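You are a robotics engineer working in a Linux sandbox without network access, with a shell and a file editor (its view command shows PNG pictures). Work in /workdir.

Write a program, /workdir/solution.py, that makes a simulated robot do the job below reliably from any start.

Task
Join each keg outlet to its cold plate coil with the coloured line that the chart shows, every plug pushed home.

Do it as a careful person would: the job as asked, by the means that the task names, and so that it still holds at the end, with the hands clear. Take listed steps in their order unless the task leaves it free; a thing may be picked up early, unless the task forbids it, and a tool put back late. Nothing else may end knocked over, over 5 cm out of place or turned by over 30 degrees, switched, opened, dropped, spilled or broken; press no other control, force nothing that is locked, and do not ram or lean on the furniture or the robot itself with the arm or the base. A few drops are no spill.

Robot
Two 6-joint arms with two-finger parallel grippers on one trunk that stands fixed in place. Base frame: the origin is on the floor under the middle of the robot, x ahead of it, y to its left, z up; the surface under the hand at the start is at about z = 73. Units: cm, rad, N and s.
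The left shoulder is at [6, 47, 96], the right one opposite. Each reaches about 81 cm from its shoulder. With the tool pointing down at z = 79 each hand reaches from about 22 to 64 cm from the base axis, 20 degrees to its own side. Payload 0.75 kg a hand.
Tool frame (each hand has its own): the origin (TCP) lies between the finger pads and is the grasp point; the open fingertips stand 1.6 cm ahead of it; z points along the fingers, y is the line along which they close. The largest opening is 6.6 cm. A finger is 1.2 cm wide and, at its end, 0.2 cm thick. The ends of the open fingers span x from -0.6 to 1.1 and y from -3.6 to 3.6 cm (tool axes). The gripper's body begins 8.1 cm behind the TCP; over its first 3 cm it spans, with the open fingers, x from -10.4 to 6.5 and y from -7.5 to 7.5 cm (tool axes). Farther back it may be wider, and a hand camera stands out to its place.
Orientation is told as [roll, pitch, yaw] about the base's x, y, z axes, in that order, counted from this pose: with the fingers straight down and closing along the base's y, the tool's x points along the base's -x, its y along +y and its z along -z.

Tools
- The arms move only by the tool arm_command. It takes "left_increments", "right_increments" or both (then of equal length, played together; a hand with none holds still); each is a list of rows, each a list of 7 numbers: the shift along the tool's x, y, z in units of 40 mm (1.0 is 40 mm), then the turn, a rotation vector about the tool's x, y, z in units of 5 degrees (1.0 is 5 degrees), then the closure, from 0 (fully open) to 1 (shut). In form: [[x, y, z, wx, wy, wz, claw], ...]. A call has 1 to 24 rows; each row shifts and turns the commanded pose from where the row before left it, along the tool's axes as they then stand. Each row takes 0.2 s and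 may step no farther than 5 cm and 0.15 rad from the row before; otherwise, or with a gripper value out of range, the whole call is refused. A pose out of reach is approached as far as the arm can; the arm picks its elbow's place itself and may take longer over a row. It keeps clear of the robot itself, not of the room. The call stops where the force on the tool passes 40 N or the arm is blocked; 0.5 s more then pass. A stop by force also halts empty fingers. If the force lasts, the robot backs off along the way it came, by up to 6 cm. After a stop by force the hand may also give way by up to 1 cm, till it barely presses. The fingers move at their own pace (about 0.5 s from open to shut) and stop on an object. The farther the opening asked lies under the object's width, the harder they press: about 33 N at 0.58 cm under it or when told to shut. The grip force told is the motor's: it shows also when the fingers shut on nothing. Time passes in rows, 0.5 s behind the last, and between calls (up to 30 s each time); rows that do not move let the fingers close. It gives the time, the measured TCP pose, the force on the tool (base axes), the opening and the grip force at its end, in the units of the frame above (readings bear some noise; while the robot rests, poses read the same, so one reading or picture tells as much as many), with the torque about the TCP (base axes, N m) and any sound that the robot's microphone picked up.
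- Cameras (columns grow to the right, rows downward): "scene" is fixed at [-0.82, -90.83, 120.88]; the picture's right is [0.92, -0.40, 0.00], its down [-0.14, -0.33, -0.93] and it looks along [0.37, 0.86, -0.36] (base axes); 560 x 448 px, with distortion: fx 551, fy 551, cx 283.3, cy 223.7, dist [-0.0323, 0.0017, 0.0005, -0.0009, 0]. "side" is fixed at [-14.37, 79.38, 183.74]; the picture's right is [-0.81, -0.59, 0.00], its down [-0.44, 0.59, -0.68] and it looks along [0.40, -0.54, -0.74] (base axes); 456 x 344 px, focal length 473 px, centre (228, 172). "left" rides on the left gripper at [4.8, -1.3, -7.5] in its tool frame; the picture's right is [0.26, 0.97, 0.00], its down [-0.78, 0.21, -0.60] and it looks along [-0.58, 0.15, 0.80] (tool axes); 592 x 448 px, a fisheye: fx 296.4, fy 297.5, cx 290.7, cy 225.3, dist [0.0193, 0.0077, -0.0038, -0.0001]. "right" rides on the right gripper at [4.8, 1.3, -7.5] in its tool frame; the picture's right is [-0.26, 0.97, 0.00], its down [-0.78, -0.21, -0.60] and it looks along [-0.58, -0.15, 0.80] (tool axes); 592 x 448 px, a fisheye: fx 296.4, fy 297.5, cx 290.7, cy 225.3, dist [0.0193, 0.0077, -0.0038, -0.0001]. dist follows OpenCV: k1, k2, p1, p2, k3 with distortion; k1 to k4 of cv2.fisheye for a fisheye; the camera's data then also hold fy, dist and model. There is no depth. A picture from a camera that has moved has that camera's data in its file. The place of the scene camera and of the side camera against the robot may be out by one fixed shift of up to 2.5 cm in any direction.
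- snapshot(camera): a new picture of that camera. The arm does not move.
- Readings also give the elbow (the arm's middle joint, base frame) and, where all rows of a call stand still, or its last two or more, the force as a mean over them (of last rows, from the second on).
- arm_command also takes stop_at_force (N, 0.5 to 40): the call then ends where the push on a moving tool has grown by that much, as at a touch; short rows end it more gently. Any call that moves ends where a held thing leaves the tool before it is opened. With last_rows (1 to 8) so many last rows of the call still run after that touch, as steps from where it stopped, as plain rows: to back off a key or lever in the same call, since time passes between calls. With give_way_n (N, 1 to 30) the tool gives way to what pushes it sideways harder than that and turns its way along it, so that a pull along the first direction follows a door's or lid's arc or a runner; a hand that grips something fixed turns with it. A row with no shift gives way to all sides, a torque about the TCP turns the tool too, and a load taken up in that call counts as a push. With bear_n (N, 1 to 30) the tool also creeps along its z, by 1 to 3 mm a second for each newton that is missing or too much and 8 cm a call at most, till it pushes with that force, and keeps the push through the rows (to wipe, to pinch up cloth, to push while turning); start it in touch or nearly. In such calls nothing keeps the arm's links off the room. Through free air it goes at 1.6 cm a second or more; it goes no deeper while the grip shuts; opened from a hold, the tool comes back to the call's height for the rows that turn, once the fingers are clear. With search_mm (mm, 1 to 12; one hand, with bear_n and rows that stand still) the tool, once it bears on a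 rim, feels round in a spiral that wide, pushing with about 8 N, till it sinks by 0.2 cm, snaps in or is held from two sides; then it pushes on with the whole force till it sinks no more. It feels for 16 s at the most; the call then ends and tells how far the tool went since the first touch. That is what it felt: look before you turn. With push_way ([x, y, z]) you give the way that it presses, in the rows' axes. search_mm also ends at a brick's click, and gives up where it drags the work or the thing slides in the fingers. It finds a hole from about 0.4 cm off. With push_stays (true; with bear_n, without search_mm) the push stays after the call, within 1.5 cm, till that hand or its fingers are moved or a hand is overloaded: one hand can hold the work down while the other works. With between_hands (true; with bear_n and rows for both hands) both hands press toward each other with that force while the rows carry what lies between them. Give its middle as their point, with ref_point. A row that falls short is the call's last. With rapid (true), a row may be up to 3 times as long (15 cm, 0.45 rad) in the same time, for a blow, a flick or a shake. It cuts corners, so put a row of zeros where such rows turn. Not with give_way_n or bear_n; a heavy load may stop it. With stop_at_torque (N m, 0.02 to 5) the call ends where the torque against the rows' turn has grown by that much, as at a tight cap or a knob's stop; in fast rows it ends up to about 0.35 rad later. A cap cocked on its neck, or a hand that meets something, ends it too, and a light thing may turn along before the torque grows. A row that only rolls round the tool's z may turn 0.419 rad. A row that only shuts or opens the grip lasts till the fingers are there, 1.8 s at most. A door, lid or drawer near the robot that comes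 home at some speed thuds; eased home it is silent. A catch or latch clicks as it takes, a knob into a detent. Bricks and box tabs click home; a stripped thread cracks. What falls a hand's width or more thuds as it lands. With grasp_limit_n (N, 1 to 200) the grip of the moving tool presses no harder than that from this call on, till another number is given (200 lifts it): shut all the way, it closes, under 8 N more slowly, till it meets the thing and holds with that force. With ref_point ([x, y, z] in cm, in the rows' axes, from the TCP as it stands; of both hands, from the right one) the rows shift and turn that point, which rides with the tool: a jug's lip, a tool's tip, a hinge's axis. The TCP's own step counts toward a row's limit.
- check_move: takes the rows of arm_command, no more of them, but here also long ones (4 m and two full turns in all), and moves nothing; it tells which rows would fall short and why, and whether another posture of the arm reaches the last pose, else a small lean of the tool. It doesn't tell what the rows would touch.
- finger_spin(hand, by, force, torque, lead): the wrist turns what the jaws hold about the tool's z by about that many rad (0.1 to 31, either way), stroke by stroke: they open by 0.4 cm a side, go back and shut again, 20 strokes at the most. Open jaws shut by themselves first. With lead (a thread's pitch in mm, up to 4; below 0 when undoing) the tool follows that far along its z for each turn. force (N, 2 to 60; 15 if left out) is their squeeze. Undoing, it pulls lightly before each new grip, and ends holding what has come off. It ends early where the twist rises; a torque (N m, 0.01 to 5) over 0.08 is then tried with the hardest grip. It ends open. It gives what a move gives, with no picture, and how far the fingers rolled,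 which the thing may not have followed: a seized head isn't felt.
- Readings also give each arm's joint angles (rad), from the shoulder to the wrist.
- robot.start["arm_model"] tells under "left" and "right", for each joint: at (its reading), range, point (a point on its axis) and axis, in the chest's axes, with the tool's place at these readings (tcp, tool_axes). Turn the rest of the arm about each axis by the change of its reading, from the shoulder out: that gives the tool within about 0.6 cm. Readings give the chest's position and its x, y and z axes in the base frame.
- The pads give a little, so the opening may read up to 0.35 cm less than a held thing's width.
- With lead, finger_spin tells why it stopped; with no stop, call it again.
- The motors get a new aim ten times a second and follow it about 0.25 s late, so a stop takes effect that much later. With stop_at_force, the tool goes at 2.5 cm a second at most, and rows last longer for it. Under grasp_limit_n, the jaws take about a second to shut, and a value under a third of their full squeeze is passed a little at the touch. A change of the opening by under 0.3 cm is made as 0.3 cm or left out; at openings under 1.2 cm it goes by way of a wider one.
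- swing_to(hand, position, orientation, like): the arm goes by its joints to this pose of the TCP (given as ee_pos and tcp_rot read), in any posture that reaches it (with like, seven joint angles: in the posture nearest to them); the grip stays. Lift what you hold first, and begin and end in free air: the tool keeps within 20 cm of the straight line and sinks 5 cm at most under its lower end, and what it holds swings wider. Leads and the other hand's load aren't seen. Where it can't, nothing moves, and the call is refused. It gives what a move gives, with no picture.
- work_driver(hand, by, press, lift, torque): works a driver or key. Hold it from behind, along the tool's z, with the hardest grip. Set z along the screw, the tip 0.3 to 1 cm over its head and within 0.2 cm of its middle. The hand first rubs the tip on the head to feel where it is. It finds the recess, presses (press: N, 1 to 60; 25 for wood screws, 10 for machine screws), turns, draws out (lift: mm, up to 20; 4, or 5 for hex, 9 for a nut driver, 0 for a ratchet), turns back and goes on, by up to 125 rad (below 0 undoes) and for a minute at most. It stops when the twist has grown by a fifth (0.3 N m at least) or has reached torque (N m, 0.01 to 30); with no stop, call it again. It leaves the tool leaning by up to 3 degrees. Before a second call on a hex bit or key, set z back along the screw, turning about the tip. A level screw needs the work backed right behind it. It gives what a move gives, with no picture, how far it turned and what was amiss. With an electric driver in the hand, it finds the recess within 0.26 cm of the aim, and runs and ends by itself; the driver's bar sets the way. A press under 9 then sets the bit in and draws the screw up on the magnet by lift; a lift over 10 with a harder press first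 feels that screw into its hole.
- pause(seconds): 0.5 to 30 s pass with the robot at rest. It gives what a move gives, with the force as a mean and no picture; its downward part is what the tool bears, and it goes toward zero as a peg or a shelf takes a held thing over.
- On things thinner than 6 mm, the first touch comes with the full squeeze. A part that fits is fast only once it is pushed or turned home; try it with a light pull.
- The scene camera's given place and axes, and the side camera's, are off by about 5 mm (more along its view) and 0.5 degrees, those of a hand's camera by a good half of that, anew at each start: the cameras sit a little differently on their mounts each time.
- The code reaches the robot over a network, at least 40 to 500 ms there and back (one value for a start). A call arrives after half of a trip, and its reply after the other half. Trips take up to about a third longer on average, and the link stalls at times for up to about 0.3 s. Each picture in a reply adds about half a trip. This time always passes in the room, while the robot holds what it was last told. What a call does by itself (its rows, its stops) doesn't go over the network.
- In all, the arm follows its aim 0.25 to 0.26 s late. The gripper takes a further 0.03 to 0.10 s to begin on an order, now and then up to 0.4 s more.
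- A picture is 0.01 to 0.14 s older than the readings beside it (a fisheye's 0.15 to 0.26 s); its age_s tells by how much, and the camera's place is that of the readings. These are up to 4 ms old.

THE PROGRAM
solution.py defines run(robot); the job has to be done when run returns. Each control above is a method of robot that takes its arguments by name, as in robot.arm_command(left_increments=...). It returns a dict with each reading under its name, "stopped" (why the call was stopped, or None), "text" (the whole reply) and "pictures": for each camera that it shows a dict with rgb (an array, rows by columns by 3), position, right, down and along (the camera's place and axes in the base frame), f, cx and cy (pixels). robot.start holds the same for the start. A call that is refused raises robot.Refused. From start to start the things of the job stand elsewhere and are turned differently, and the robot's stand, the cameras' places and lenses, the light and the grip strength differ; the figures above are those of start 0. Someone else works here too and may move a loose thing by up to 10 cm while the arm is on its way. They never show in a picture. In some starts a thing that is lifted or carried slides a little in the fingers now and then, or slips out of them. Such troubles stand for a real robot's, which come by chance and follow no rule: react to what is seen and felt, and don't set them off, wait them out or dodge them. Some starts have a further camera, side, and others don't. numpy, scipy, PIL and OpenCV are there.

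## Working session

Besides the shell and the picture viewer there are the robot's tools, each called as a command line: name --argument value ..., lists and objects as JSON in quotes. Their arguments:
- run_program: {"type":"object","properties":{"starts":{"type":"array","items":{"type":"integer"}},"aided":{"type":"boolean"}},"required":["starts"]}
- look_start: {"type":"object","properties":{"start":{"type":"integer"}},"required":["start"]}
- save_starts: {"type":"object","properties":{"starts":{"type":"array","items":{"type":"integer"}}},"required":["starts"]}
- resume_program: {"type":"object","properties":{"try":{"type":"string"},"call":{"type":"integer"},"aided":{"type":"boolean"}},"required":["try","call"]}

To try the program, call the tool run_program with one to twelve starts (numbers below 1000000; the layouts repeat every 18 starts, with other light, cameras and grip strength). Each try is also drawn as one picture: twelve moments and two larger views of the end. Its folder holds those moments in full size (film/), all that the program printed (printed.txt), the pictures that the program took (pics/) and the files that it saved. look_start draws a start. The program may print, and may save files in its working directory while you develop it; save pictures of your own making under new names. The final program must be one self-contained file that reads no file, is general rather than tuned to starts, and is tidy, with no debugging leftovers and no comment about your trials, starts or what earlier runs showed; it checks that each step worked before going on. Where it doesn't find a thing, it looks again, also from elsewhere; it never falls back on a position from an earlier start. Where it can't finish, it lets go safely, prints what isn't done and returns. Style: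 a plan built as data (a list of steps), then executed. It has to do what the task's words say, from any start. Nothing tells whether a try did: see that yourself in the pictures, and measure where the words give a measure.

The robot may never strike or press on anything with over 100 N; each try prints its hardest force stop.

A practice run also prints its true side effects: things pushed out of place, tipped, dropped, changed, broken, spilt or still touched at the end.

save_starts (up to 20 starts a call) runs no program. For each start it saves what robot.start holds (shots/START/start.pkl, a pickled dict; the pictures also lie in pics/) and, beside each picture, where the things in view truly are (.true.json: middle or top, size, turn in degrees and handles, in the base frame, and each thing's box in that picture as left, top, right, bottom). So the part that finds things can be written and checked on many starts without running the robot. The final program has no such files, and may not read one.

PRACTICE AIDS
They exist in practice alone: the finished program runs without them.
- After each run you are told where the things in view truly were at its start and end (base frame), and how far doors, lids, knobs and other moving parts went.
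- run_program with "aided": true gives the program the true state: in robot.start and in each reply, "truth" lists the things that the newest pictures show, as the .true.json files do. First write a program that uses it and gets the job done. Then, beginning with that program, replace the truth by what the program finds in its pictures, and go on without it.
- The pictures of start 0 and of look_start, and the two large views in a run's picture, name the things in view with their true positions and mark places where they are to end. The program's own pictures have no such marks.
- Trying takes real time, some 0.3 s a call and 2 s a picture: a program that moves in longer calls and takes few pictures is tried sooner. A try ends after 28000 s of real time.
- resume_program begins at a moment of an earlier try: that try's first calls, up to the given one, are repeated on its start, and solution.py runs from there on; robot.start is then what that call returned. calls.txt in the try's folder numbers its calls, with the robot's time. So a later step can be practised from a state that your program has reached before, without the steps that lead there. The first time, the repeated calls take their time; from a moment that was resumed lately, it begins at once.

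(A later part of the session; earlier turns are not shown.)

View /workdir/v/a.png

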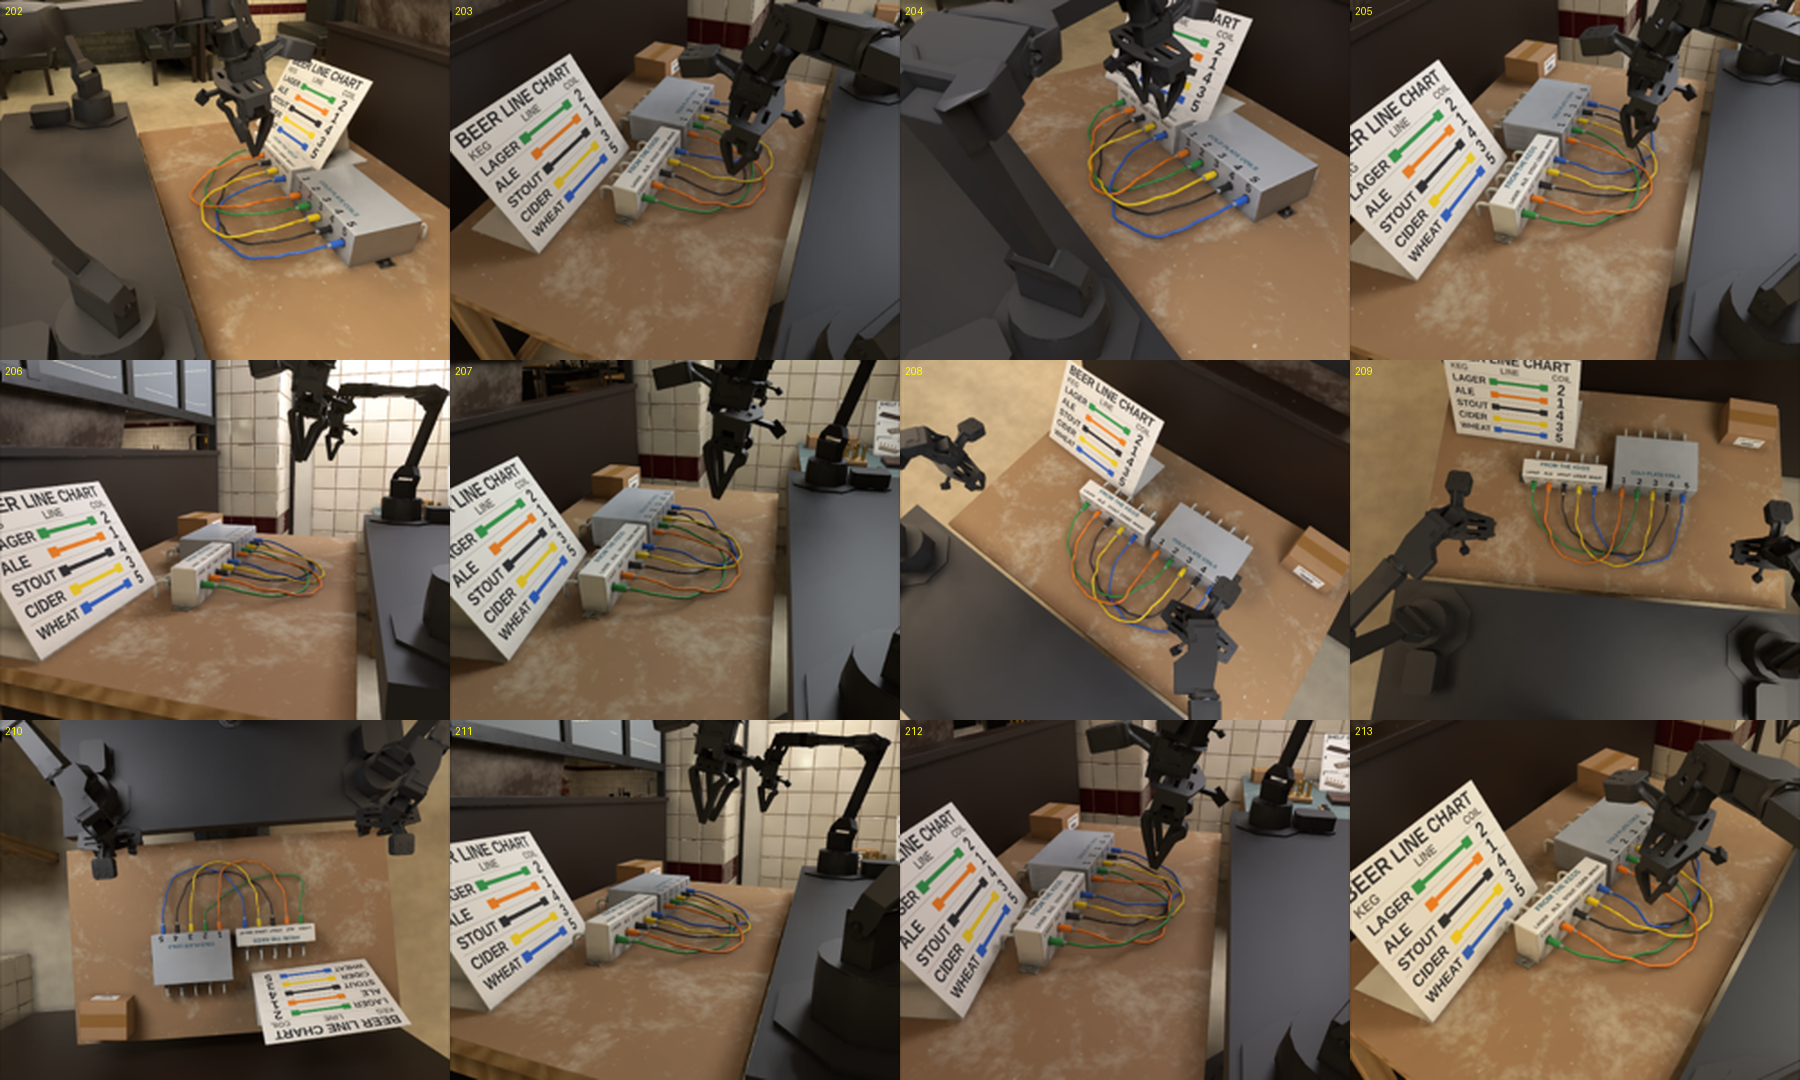

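run_program --starts '[5002,5003,5004,5005,5006,5007,777778,777779,777780,777781,777782,777783]'

```text
start 5002: the program ran to its end; ended at 1184 s after 648 calls; force stops 0; side effects: none; picture: runs/030_start5002/film.png
truly, at the start (base frame, cm): green beer line middle [40.6, 4.1, 73.4]; green line plug middle [45.4, 33.7, 73.8], turned 179.0 degrees; green line plug middle [36.0, -25.6, 73.8], turned -180.0 degrees; orange beer line middle [33.3, -15.7, 73.5]; orange line plug middle [25.8, 13.7, 73.8], turned 14.0 degrees; orange line plug middle [38.4, -45.7, 73.8], turned -172.0 degrees; black beer line middle [39.6, -4.8, 73.6]; black line plug middle [34.9, 25.2, 73.8], turned 5.0 degrees; black line plug middle [45.6, -34.6, 73.8], turned -170.0 degrees; yellow beer line middle [29.7, -0.4, 73.4]; yellow line plug middle [26.0, 29.2, 73.8], turned -162.0 degrees; yellow line plug middle [31.7, -30.4, 73.8], turned -169.0 degrees; blue beer line middle [46.9, -12.0, 73.4]; blue line plug middle [46.2, 18.4, 73.8], turned 5.0 degrees; blue line plug middle [47.7, -42.4, 73.8], turned -179.0 degrees
truly, at the end (base frame, cm): green beer line middle [38.9, 2.5, 75.1]; green line plug middle [52.4, 19.5, 77.5], turned 89.0 degrees; green line plug middle [52.4, -14.5, 77.5], turned 94.0 degrees; orange beer line middle [37.4, 2.2, 75.2]; orange line plug middle [52.4, 14.5, 77.5], turned -89.0 degrees; orange line plug middle [52.4, -9.5, 77.5], turned -91.0 degrees; black beer line middle [38.7, -7.5, 75.1]; black line plug middle [52.4, 9.5, 77.5], turned 87.0 degrees; black line plug middle [52.4, -24.5, 77.5], turned -78.0 degrees; yellow beer line middle [37.3, -7.7, 75.6]; yellow line plug middle [52.4, 4.5, 77.5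], turned -89.0 degrees; yellow line plug middle [52.4, -19.5, 77.5], turned 16.0 degrees; blue beer line middle [38.6, -17.2, 75.4]; blue line plug middle [52.4, -0.5, 77.5], turned -89.0 degrees; blue line plug middle [52.2, -29.5, 77.5], turned 90.0 degrees
Trouble with the yellow line: it slipped from the fingers.
All ten plugs are home.

start 5003: the program ran to its end; ended at 1076 s after 615 calls; force stops 0; side effects: none; picture: runs/030_start5003/film.png
truly, at the start (base frame, cm): green beer line middle [44.0, -13.8, 73.4]; green line plug middle [47.8, 16.4, 73.8], turned -7.0 degrees; green line plug middle [40.2, -44.0, 73.8], turned 173.0 degrees; orange beer line middle [26.5, -10.9, 73.5]; orange line plug middle [25.4, 19.2, 73.8], turned 10.0 degrees; orange line plug middle [26.7, -41.1, 73.8], turned -173.0 degrees; black beer line middle [50.5, 0.3, 73.4]; black line plug middle [51.0, 30.7, 73.8], turned -1.0 degrees; black line plug middle [50.0, -30.1, 73.8], turned 179.0 degrees; yellow beer line middle [28.1, 4.2, 73.5]; yellow line plug middle [26.2, 34.5, 73.8], turned 8.0 degrees; yellow line plug middle [30.3, -25.9, 73.8], turned -169.0 degrees; blue beer line middle [34.8, 4.9, 73.4]; blue line plug middle [33.1, 35.3, 73.8], turned -176.0 degrees; blue line plug middle [36.5, -25.4, 73.8], turned -177.0 degrees
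truly, at the end (base frame, cm): green beer line middle [38.7, 1.9, 75.1]; green line plug middle [52.4, 19.5, 77.5], turned 41.0 degrees; green line plug middle [52.4, -14.5, 77.5], turned -95.0 degrees; orange beer line middle [37.5, 0.3, 75.6]; orange line plug middle [52.4, 14.5, 77.5], turned -90.0 degrees; orange line plug middle [52.4, -9.5, 77.5], turned -92.0 degrees; black beer line middle [38.7, -7.6, 75.0]; black line plug middle [52.4, 9.5, 77.5], turned 91.0 degrees; black line plug middle [52.4, -24.5, 77.5], turned 90.0 degrees; yellow beer line middle [38.0, -4.1, 75.7]; yellow line plug middle [52.4, 4.5, 77.5], turned -91.0 degrees; yellow line plug middle [52.4, -19.5, 77.5], turned -91.0 degrees; blue beer line middle [37.9, -15.4, 75.2]; blue line plug middle [52.4, -0.5, 77.5], turned -87.0 degrees; blue line plug middle [52.4, -29.5, 77.5], turned 89.0 degrees
Trouble with the black line: there is no room for the fingers.
All ten plugs are home.

start 5004: the program ran to its end; ended at 1306 s after 672 calls; force stops 0; side effects: none; picture: runs/030_start5004/film.png
truly, at the start (base frame, cm): green beer line middle [34.9, -8.5, 73.4]; green line plug middle [40.8, 21.1, 73.8], turned -23.0 degrees; green line plug middle [34.3, -38.8, 73.8], turned 180.0 degrees; orange beer line middle [30.6, 2.2, 73.5]; orange line plug middle [34.3, 32.3, 73.8], turned 178.0 degrees; orange line plug middle [22.9, -27.1, 73.8], turned -21.0 degrees; black beer line middle [48.7, 3.4, 73.4]; black line plug middle [54.9, 33.1, 73.8], turned 173.0 degrees; black line plug middle [44.2, -26.5, 73.8], turned 174.0 degrees; yellow beer line middle [29.8, -6.3, 73.4]; yellow line plug middle [29.8, 24.0, 73.9], turned -158.0 degrees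; yellow line plug middle [31.9, -36.5, 73.9], turned -27.0 degrees; blue beer line middle [51.0, -13.6, 73.5]; blue line plug middle [45.0, 15.5, 73.8], turned -143.0 degrees; blue line plug middle [51.2, -43.9, 73.8], turned -1.0 degrees
truly, at the end (base frame, cm): green beer line middle [38.7, 2.0, 75.2]; green line plug middle [52.4, 19.5, 77.5], turned -4.0 degrees; green line plug middle [52.4, -14.5, 77.5], turned 93.0 degrees; orange beer line middle [37.4, 1.9, 75.2]; orange line plug middle [52.4, 14.5, 77.5], turned 91.0 degrees; orange line plug middle [52.4, -9.5, 77.5], turned 91.0 degrees; black beer line middle [38.9, -8.0, 75.1]; black line plug middle [52.4, 9.5, 77.5], turned 88.0 degrees; black line plug middle [52.4, -24.5, 77.5], turned 88.0 degrees; yellow beer line middle [37.4, -6.7, 75.7]; yellow line plug middle [52.4, 4.5, 77.5], turned 113.0 degrees; yellow line plug middle [52.4, -19.5, 77.5], turned -149.0 degrees; blue beer line middle [38.4, -12.7, 75.3]; blue line plug middle [52.4, -0.5, 77.5], turned -91.0 degrees; blue line plug middle [52.4, -29.5, 77.5], turned -90.0 degrees
Trouble with the black line: it slipped from the fingers.
Trouble with the black line: it slipped from the fingers.
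All ten plugs are home.

start 5005: the program ran to its end; ended at 1095 s after 591 calls; force stops 0; side effects: none; picture: runs/030_start5005/film.png
truly, at the start (base frame, cm): green beer line middle [33.6, 7.1, 73.4]; green line plug middle [32.7, 37.5, 73.8], turned 2.0 degrees; green line plug middle [34.4, -23.3, 73.8], turned -179.0 degrees; orange beer line middle [26.2, 3.8, 73.4]; orange line plug middle [26.3, 34.2, 73.8], turned 180.0 degrees; orange line plug middle [26.1, -26.6, 73.8], turned 0.0 degrees; black beer line middle [51.4, -14.8, 73.4]; black line plug middle [49.7, 15.5, 73.8], turned 3.0 degrees; black line plug middle [53.2, -45.2, 73.8], turned -177.0 degrees; yellow beer line middle [29.3, -8.3, 73.4]; yellow line plug middle [30.5, 22.1, 73.8], turned -178.0 degrees; yellow line plug middle [26.8, -38.5, 73.8], turned -3.0 degrees; blue beer line middle [42.5, -5.2, 73.4]; blue line plug middle [37.1, 24.7, 73.8], turned -169.0 degrees; blue line plug middle [48.0, -35.1, 73.8], turned -170.0 degrees
truly, at the end (base frame, cm): green beer line middle [38.7, 2.2, 75.2]; green line plug middle [52.4, 19.5, 77.5], turned -88.0 degrees; green line plug middle [52.4, -14.5, 77.5], turned -90.0 degrees; orange beer line middle [37.3, 2.3, 75.3]; orange line plug middle [52.4, 14.5, 77.5], turned -89.0 degrees; orange line plug middle [52.4, -9.5, 77.5], turned 86.0 degrees; black beer line middle [38.8, -7.7, 75.0]; black line plug middle [52.4, 9.5, 77.5], turned 88.0 degrees; black line plug middle [52.4, -24.5, 77.5], turned 81.0 degrees; yellow beer line middle [37.3, -7.6, 75.3]; yellow line plug middle [52.4, 4.5, 77.5], turned -87.0 degrees; yellow line plug middle [52.4, -19.5, 77.5], turned -71.0 degrees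; blue beer line middle [38.0, -15.5, 75.2]; blue line plug middle [52.4, -0.5, 77.5], turned -88.0 degrees; blue line plug middle [52.4, -29.5, 77.5], turned 91.0 degrees
All ten plugs are home.

start 5006: the program ran to its end; ended at 1471 s after 714 calls; force stops 0; side effects: none; picture: runs/030_start5006/film.png
truly, at the start (base frame, cm): green beer line middle [46.6, -20.6, 73.4]; green line plug middle [50.1, 9.4, 73.8], turned 0.0 degrees; green line plug middle [41.7, -50.5, 73.8], turned 174.0 degrees; orange beer line middle [25.4, -6.5, 73.4]; orange line plug middle [26.2, 24.0, 73.8], turned 178.0 degrees; orange line plug middle [24.7, -36.8, 73.8], turned -1.0 degrees; black beer line middle [45.6, -17.9, 73.7]; black line plug middle [43.8, 12.4, 73.8], turned -178.0 degrees; black line plug middle [49.4, -48.1, 73.9], turned 5.0 degrees; yellow beer line middle [30.1, -4.6, 73.4]; yellow line plug middle [30.8, 25.8, 73.8], turned 178.0 degrees; yellow line plug middle [29.4, -35.0, 73.8], turned -1.0 degrees; blue beer line middle [36.7, -13.0, 73.4]; blue line plug middle [37.6, 17.4, 73.8], turned 179.0 degrees; blue line plug middle [35.9, -43.3, 73.8], turned 178.0 degrees
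truly, at the end (base frame, cm): green beer line middle [38.8, -3.1, 75.2]; green line plug middle [52.4, 14.5, 77.5], turned 87.0 degrees; green line plug middle [52.4, -19.5, 77.5], turned -110.0 degrees; orange beer line middle [37.4, -3.4, 75.4]; orange line plug middle [52.4, 9.5, 77.5], turned -91.0 degrees; orange line plug middle [52.4, -14.5, 77.5], turned -91.0 degrees; black beer line middle [38.8, -12.3, 75.3]; black line plug middle [52.4, 4.5, 77.5], turned 91.0 degrees; black line plug middle [52.4, -29.5, 77.5], turned 90.0 degrees; yellow beer line middle [37.3, -12.8, 75.4]; yellow line plug middle [52.4, -0.5, 77.5], turned -88.0 degrees; yellow line plug middle [52.4, -24.5, 77.5], turned -86.0 degrees; blue beer line middle [37.9, -20.4, 75.3]; blue line plug middle [52.4, -5.5, 77.5], turned -89.0 degrees; blue line plug middle [52.4, -34.5, 77.5], turned -91.0 degrees
All ten plugs are home.

start 5007: the program ran to its end; ended at 943 s after 526 calls; force stops 0; side effects: none; picture: runs/030_start5007/film.png
truly, at the start (base frame, cm): green beer line middle [34.6, -8.4, 73.5]; green line plug middle [35.7, 21.8, 73.8], turned -1.0 degrees; green line plug middle [33.6, -38.7, 73.8], turned 179.0 degrees; orange beer line middle [26.4, -3.8, 73.4]; orange line plug middle [26.8, 26.6, 73.8], turned 179.0 degrees; orange line plug middle [26.0, -34.2, 73.8], turned 0.0 degrees; black beer line middle [35.0, 4.8, 73.7]; black line plug middle [33.0, 35.1, 73.8], turned -178.0 degrees; black line plug middle [39.0, -25.2, 73.8], turned 12.0 degrees; yellow beer line middle [30.8, -8.8, 73.4]; yellow line plug middle [31.3, 21.6, 73.8], turned 179.0 degrees; yellow line plug middle [30.3, -39.2, 73.8], turned -1.0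 degrees; blue beer line middle [42.5, -7.8, 73.4]; blue line plug middle [46.1, 22.4, 73.8], turned 173.0 degrees; blue line plug middle [38.9, -38.0, 73.8], turned 173.0 degrees; line chart middle [76.0, 16.7, 86.3], turned -92.0 degrees
truly, at the end (base frame, cm): green beer line middle [39.2, 0.5, 75.6]; green line plug middle [52.4, 19.5, 77.5], turned -87.0 degrees; green line plug middle [52.4, -14.5, 77.5], turned 92.0 degrees; orange beer line middle [37.4, 1.5, 75.5]; orange line plug middle [52.4, 14.5, 77.5], turned -27.0 degrees; orange line plug middle [52.4, -9.5, 77.5], turned 89.0 degrees; black beer line middle [39.0, -6.7, 75.3]; black line plug middle [52.4, 9.5, 77.5], turned 90.0 degrees; black line plug middle [52.4, -24.5, 77.5], turned 90.0 degrees; yellow beer line middle [37.4, -8.3, 75.4]; yellow line plug middle [52.4, 4.5, 77.5], turned -86.0 degrees; yellow line plug middle [52.4, -19.5, 77.5], turned -103.0 degrees; blue beer line middle [38.4, -12.9, 75.1]; blue line plug middle [52.4, -0.5, 77.5], turned -89.0 degrees; blue line plug middle [52.4, -29.5, 77.5], turned -95.0 degrees
All ten plugs are home.

start 777778: the program ran to its end; ended at 969 s after 549 calls; force stops 0; side effects: none; picture: runs/030_start777778/film.png
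truly, at the start (base frame, cm): green beer line middle [40.6, 4.1, 73.4]; green line plug middle [45.4, 33.7, 73.8], turned 179.0 degrees; green line plug middle [36.0, -25.6, 73.8], turned -180.0 degrees; orange beer line middle [33.3, -15.7, 73.5]; orange line plug middle [25.8, 13.7, 73.8], turned 14.0 degrees; orange line plug middle [38.4, -45.7, 73.8], turned -172.0 degrees; black beer line middle [39.6, -4.8, 73.6]; black line plug middle [34.9, 25.2, 73.8], turned 5.0 degrees; black line plug middle [45.6, -34.6, 73.8], turned -170.0 degrees; yellow beer line middle [29.7, -0.4, 73.4]; yellow line plug middle [26.0, 29.2, 73.8], turned -162.0 degrees; yellow line plug middle [31.7, -30.4, 73.8], turned -169.0 degrees; blue beer line middle [46.9, -12.0, 73.4]; blue line plug middle [46.2, 18.4, 73.8], turned 5.0 degrees; blue line plug middle [47.7, -42.4, 73.8], turned -179.0 degrees
truly, at the end (base frame, cm): green beer line middle [38.5, 2.2, 75.5]; green line plug middle [52.4, 19.5, 77.5], turned -78.0 degrees; green line plug middle [52.4, -14.5, 77.5], turned -144.0 degrees; orange beer line middle [38.0, 3.1, 75.4]; orange line plug middle [52.4, 14.5, 77.5], turned -90.0 degrees; orange line plug middle [52.4, -9.5, 77.5], turned -90.0 degrees; black beer line middle [38.7, -7.9, 75.3]; black line plug middle [52.4, 9.5, 77.5], turned -88.0 degrees; black line plug middle [52.4, -24.5, 77.5], turned 90.0 degrees; yellow beer line middle [37.2, -7.3, 75.8]; yellow line plug middle [52.4, 4.5, 77.5], turned -91.0 degrees; yellow line plug middle [52.4, -19.5, 77.5], turned 76.0 degrees; blue beer line middle [38.2, -14.8, 75.3]; blue line plug middle [52.4, -0.5, 77.5], turned 91.0 degrees; blue line plug middle [52.4, -29.5, 77.5], turned 88.0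 degrees
Trouble with the green line: the fingers closed to 0.5 cm.
All ten plugs are home.

start 777779: the program ran to its end; ended at 1328 s after 595 calls; force stops 0; side effects: none; picture: runs/030_start777779/film.png
truly, at the start (base frame, cm): green beer line middle [44.0, -13.8, 73.4]; green line plug middle [47.8, 16.4, 73.8], turned -7.0 degrees; green line plug middle [40.2, -44.0, 73.8], turned 173.0 degrees; orange beer line middle [26.5, -10.9, 73.5]; orange line plug middle [25.4, 19.2, 73.8], turned 10.0 degrees; orange line plug middle [26.7, -41.1, 73.8], turned -173.0 degrees; black beer line middle [50.5, 0.3, 73.4]; black line plug middle [51.0, 30.7, 73.8], turned -1.0 degrees; black line plug middle [50.0, -30.1, 73.8], turned 179.0 degrees; yellow beer line middle [28.1, 4.2, 73.5]; yellow line plug middle [26.2, 34.5, 73.8], turned 8.0 degrees; yellow line plug middle [30.3, -25.9, 73.8], turned -169.0 degrees; blue beer line middle [34.8, 4.9, 73.4]; blue line plug middle [33.1, 35.3, 73.8], turned -176.0 degrees; blue line plug middle [36.5, -25.4, 73.8], turned -177.0 degrees
truly, at the end (base frame, cm): green beer line middle [38.7, 2.3, 75.1]; green line plug middle [52.4, 19.5, 77.5], turned 90.0 degrees; green line plug middle [52.4, -14.5, 77.5], turned -112.0 degrees; orange beer line middle [37.7, -0.1, 75.5]; orange line plug middle [52.4, 14.5, 77.5], turned -90.0 degrees; orange line plug middle [52.4, -9.5, 77.4], turned -94.0 degrees; black beer line middle [38.7, -7.8, 75.0]; black line plug middle [52.4, 9.5, 77.5], turned -91.0 degrees; black line plug middle [52.4, -24.5, 77.5], turned -90.0 degrees; yellow beer line middle [37.6, -5.4, 75.5]; yellow line plug middle [52.4, 4.5, 77.5], turned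 85.0 degrees; yellow line plug middle [52.4, -19.5, 77.5], turned -95.0 degrees; blue beer line middle [37.9, -15.7, 75.3]; blue line plug middle [52.4, -0.5, 77.5], turned -88.0 degrees; blue line plug middle [52.4, -29.5, 77.5], turned 94.0 degrees
Trouble with the black line: it slipped from the fingers.
All ten plugs are home.

start 777780: the program ran to its end; ended at 1146 s after 646 calls; force stops 0; side effects: none; picture: runs/030_start777780/film.png
truly, at the start (base frame, cm): green beer line middle [34.9, -8.5, 73.4]; green line plug middle [40.8, 21.1, 73.8], turned -23.0 degrees; green line plug middle [34.3, -38.8, 73.8], turned 180.0 degrees; orange beer line middle [30.6, 2.2, 73.5]; orange line plug middle [34.3, 32.3, 73.8], turned 178.0 degrees; orange line plug middle [22.9, -27.1, 73.8], turned -21.0 degrees; black beer line middle [48.7, 3.4, 73.4]; black line plug middle [54.9, 33.1, 73.8], turned 173.0 degrees; black line plug middle [44.2, -26.5, 73.8], turned 174.0 degrees; yellow beer line middle [29.8, -6.3, 73.4]; yellow line plug middle [29.8, 24.0, 73.9], turned -158.0 degrees; yellow line plug middle [31.9, -36.5, 73.9], turned -27.0 degrees; blue beer line middle [51.0, -13.6, 73.5]; blue line plug middle [45.0, 15.5, 73.8], turned -143.0 degrees; blue line plug middle [51.2, -43.9, 73.8], turned -1.0 degrees
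truly, at the end (base frame, cm): green beer line middle [38.7, 2.3, 75.2]; green line plug middle [52.4, 19.5, 77.5], turned 87.0 degrees; green line plug middle [52.4, -14.5, 77.5], turned 91.0 degrees; orange beer line middle [37.4, 2.7, 75.7]; orange line plug middle [52.4, 14.5, 77.5], turned 90.0 degrees; orange line plug middle [52.4, -9.5, 77.5], turned 89.0 degrees; black beer line middle [38.8, -8.0, 75.2]; black line plug middle [52.4, 9.5, 77.5], turned -87.0 degrees; yellow beer line middle [37.4, -6.5, 75.8]; yellow line plug middle [52.4, 4.5, 77.5], turned 92.0 degrees; yellow line plug middle [52.4, -19.5, 77.5], turned 89.0 degrees; blue beer line middle [38.6, -13.7, 75.2]; blue line plug middle [52.4, -0.5, 77.5], turned -90.0 degrees; blue line plug middle [52.4, -29.5, 77.5], turned -91.0 degrees
All ten plugs are home.

start 777781: the program ran to its end; ended at 1146 s after 603 calls; force stops 0; side effects: none; picture: runs/030_start777781/film.png
truly, at the start (base frame, cm): green beer line middle [33.6, 7.1, 73.4]; green line plug middle [32.7, 37.5, 73.8], turned 2.0 degrees; green line plug middle [34.4, -23.3, 73.8], turned -179.0 degrees; orange beer line middle [26.2, 3.8, 73.4]; orange line plug middle [26.3, 34.2, 73.8], turned 180.0 degrees; orange line plug middle [26.1, -26.6, 73.8], turned 0.0 degrees; black beer line middle [51.4, -14.8, 73.4]; black line plug middle [49.7, 15.5, 73.8], turned 3.0 degrees; black line plug middle [53.2, -45.2, 73.8], turned -177.0 degrees; yellow beer line middle [29.3, -8.3, 73.4]; yellow line plug middle [30.5, 22.1, 73.8], turned -178.0 degrees; yellow line plug middle [26.8, -38.5, 73.8], turned -3.0 degrees; blue beer line middle [42.5, -5.2, 73.4]; blue line plug middle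 [37.1, 24.7, 73.8], turned -169.0 degrees; blue line plug middle [48.0, -35.1, 73.8], turned -170.0 degrees; line chart middle [75.0, 28.1, 86.3], turned -77.0 degrees
truly, at the end (base frame, cm): green beer line middle [38.7, 2.2, 75.2]; green line plug middle [52.4, 19.5, 77.5], turned -90.0 degrees; green line plug middle [52.4, -14.5, 77.5], turned -91.0 degrees; orange beer line middle [37.4, 1.5, 75.4]; orange line plug middle [52.4, 14.5, 77.5], turned -162.0 degrees; orange line plug middle [52.4, -9.5, 77.5], turned -92.0 degrees; black beer line middle [38.7, -7.9, 75.1]; black line plug middle [52.4, 9.5, 77.5], turned -88.0 degrees; black line plug middle [52.4, -24.5, 77.5], turned 80.0 degrees; yellow beer line middle [37.4, -8.4, 75.4]; yellow line plug middle [52.4, 4.5, 77.5], turned -92.0 degrees; yellow line plug middle [52.4, -19.5, 77.5], turned 92.0 degrees; blue beer line middle [38.0, -15.3, 75.2]; blue line plug middle [52.4, -0.5, 77.5], turned -89.0 degrees; blue line plug middle [52.4, -29.5, 77.5], turned 92.0 degrees
Trouble with the green line: the fingers closed to 0.0 cm.
All ten plugs are home.

start 777782: the program ran to its end; ended at 1268 s after 639 calls; force stops 0; side effects: none; picture: runs/030_start777782/film.png
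truly, at the start (base frame, cm): green beer line middle [46.6, -20.6, 73.4]; green line plug middle [50.1, 9.4, 73.8], turned 0.0 degrees; green line plug middle [41.7, -50.5, 73.8], turned 174.0 degrees; orange beer line middle [25.4, -6.5, 73.4]; orange line plug middle [26.2, 24.0, 73.8], turned 178.0 degrees; orange line plug middle [24.7, -36.8, 73.8], turned -1.0 degrees; black beer line middle [45.6, -17.9, 73.7]; black line plug middle [43.8, 12.4, 73.8], turned -178.0 degrees; black line plug middle [49.4, -48.1, 73.9], turned 5.0 degrees; yellow beer line middle [30.1, -4.6, 73.4]; yellow line plug middle [30.8, 25.8, 73.8], turned 178.0 degrees; yellow line plug middle [29.4, -35.0, 73.8], turned -1.0 degrees; blue beer line middle [36.7, -13.0, 73.4]; blue line plug middle [37.6, 17.4, 73.8], turned 179.0 degrees; blue line plug middle [35.9, -43.3, 73.8], turned 178.0 degrees
truly, at the end (base frame, cm): green beer line middle [39.1, -3.4, 75.2]; green line plug middle [52.4, 14.5, 77.5], turned 83.0 degrees; green line plug middle [52.4, -19.5, 77.5], turned 92.0 degrees; orange beer line middle [37.4, -3.4, 75.3]; orange line plug middle [52.4, 9.5, 77.5], turned 70.0 degrees; orange line plug middle [52.4, -14.5, 77.5], turned -92.0 degrees; black beer line middle [38.9, -12.3, 75.2]; black line plug middle [52.4, 4.5, 77.5], turned 91.0 degrees; black line plug middle [52.4, -29.5, 77.5], turned 88.0 degrees; yellow beer line middle [37.3, -12.8, 75.3]; yellow line plug middle [52.4, -0.5, 77.5], turned -88.0 degrees; yellow line plug middle [52.4, -24.5, 77.5], turned 129.0 degrees; blue beer line middle [37.9, -20.3, 75.2]; blue line plug middle [52.4, -5.5, 77.5], turned 89.0 degrees; blue line plug middle [52.4, -34.5, 77.5], turned 91.0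 degrees
Trouble with the black line: something lies under the fingers.
Trouble with the black line: there is no room for the fingers.
All ten plugs are home.

start 777783: the program ran to its end; ended at 1248 s after 678 calls; force stops 0; side effects: none; picture: runs/030_start777783/film.png
truly, at the start (base frame, cm): green beer line middle [34.6, -8.4, 73.5]; green line plug middle [35.7, 21.8, 73.8], turned -1.0 degrees; green line plug middle [33.6, -38.7, 73.8], turned 179.0 degrees; orange beer line middle [26.4, -3.8, 73.4]; orange line plug middle [26.8, 26.6, 73.8], turned 179.0 degrees; orange line plug middle [26.0, -34.2, 73.8], turned 0.0 degrees; black beer line middle [35.0, 4.8, 73.7]; black line plug middle [33.0, 35.1, 73.8], turned -178.0 degrees; black line plug middle [39.0, -25.2, 73.8], turned 12.0 degrees; yellow beer line middle [30.8, -8.8, 73.4]; yellow line plug middle [31.3, 21.6, 73.8], turned 179.0 degrees; yellow line plug middle [30.3, -39.2, 73.8], turned -1.0 degrees; blue beer line middle [42.5, -7.8, 73.4]; blue line plug middle [46.1, 22.4, 73.8], turned 173.0 degrees; blue line plug middle [38.9, -38.0, 73.8], turned 173.0 degrees
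truly, at the end (base frame, cm): green beer line middle [39.1, 0.6, 75.5]; green line plug middle [52.4, 19.5, 77.5], turned -85.0 degrees; green line plug middle [52.4, -14.5, 77.5], turned -88.0 degrees; orange beer line middle [37.3, 2.3, 75.4]; orange line plug middle [52.4, 14.5, 77.5], turned 75.0 degrees; orange line plug middle [52.4, -9.5, 77.5], turned -87.0 degrees; black beer line middle [38.9, -6.7, 75.3]; black line plug middle [52.4, 9.5, 77.5], turned 90.0 degrees; black line plug middle [52.4, -24.5, 77.5], turned 90.0 degrees; yellow beer line middle [37.4, -6.9, 75.6]; yellow line plug middle [52.4, 4.5, 77.5], turned 91.0 degrees; yellow line plug middle [52.4, -19.5, 77.5], turned 92.0 degrees; blue beer line middle [38.1, -13.7, 75.1]; blue line plug middle [52.4, -0.5, 77.5], turned -89.0 degrees; blue line plug middle [52.4, -29.5, 77.5], turned 92.0 degrees
Trouble with the blue line: there is no room for the fingers.
Trouble with the black line: something lies under the fingers.
All ten plugs are home.
```

```bash
cd /workdir; ls; ls runs | tail -30; ls runs/030_start5002 runs/030_start5002/pics | tail -60; cat runs/030_start5002/printed.txt
```

```text
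__pycache__
bench.pkl
bench.py
build.sh
cam.py
cov.py
dev.py
final_024.py
final_029.py
ins.py
lg.py
lib0.py
mk.py
mkresume.py
mont.py
pics
ref13.pkl
replay.py
runs
sh.py
shots
solution.py
src
src_018
src_021
src_023
src_024
src_029
st.py
start0
t10.py
t11.py
t12.py
t13.py
t14.py
t15.py
t16.py
t17.py
t18.py
t19.py
t2.py
t20.py
t21.py
t22.py
t23.py
t24.py
t25.py
t26.py
t27.py
t28.py
t29.py
t3.py
t30.py
t31.py
t4.py
t5.py
t6.py
t7.py
t8.py
t9.py
t_col.py
t_fing.py
t_plug.py
t_ring.py
trk.py
v
027_start120
027_start121
027_start126
027_start129
027_start147
028_start34
029_start202
029_start203
029_start204
029_start205
029_start206
029_start207
029_start208
029_start209
029_start210
029_start211
029_start212
029_start213
030_start5002
030_start5003
030_start5004
030_start5005
030_start5006
030_start5007
030_start777778
030_start777779
030_start777780
030_start777781
030_start777782
030_start777783
553_left.json
553_left.png
555_left.json
555_left.png
557_right.json
557_right.png
559_right.json
559_right.png
565_left.json
565_left.png
574_right.json
574_right.png
593_left.json
593_left.png
595_left.json
595_left.png
597_right.json
597_right.png
599_right.json
599_right.png
605_left.json
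605_left.png
614_right.json
614_right.png
622_left.json
622_left.png
623_right.json
623_right.png
627_left.json
627_left.png
629_left.json
629_left.png
652_left.json
652_left.png
655_right.json
655_right.png
657_right.json
657_right.png
678_right.json
678_right.png
682_left.json
682_left.png
684_left.json
684_left.png
686_left.json
686_left.png
688_left.json
688_left.png
690_left.json
690_left.png
693_right.json
693_right.png
695_right.json
695_right.png
697_right.json
697_right.png
699_right.json
699_right.png
701_right.json
701_right.png
Trouble with the yellow line: it slipped from the fingers.
All ten plugs are home.
```

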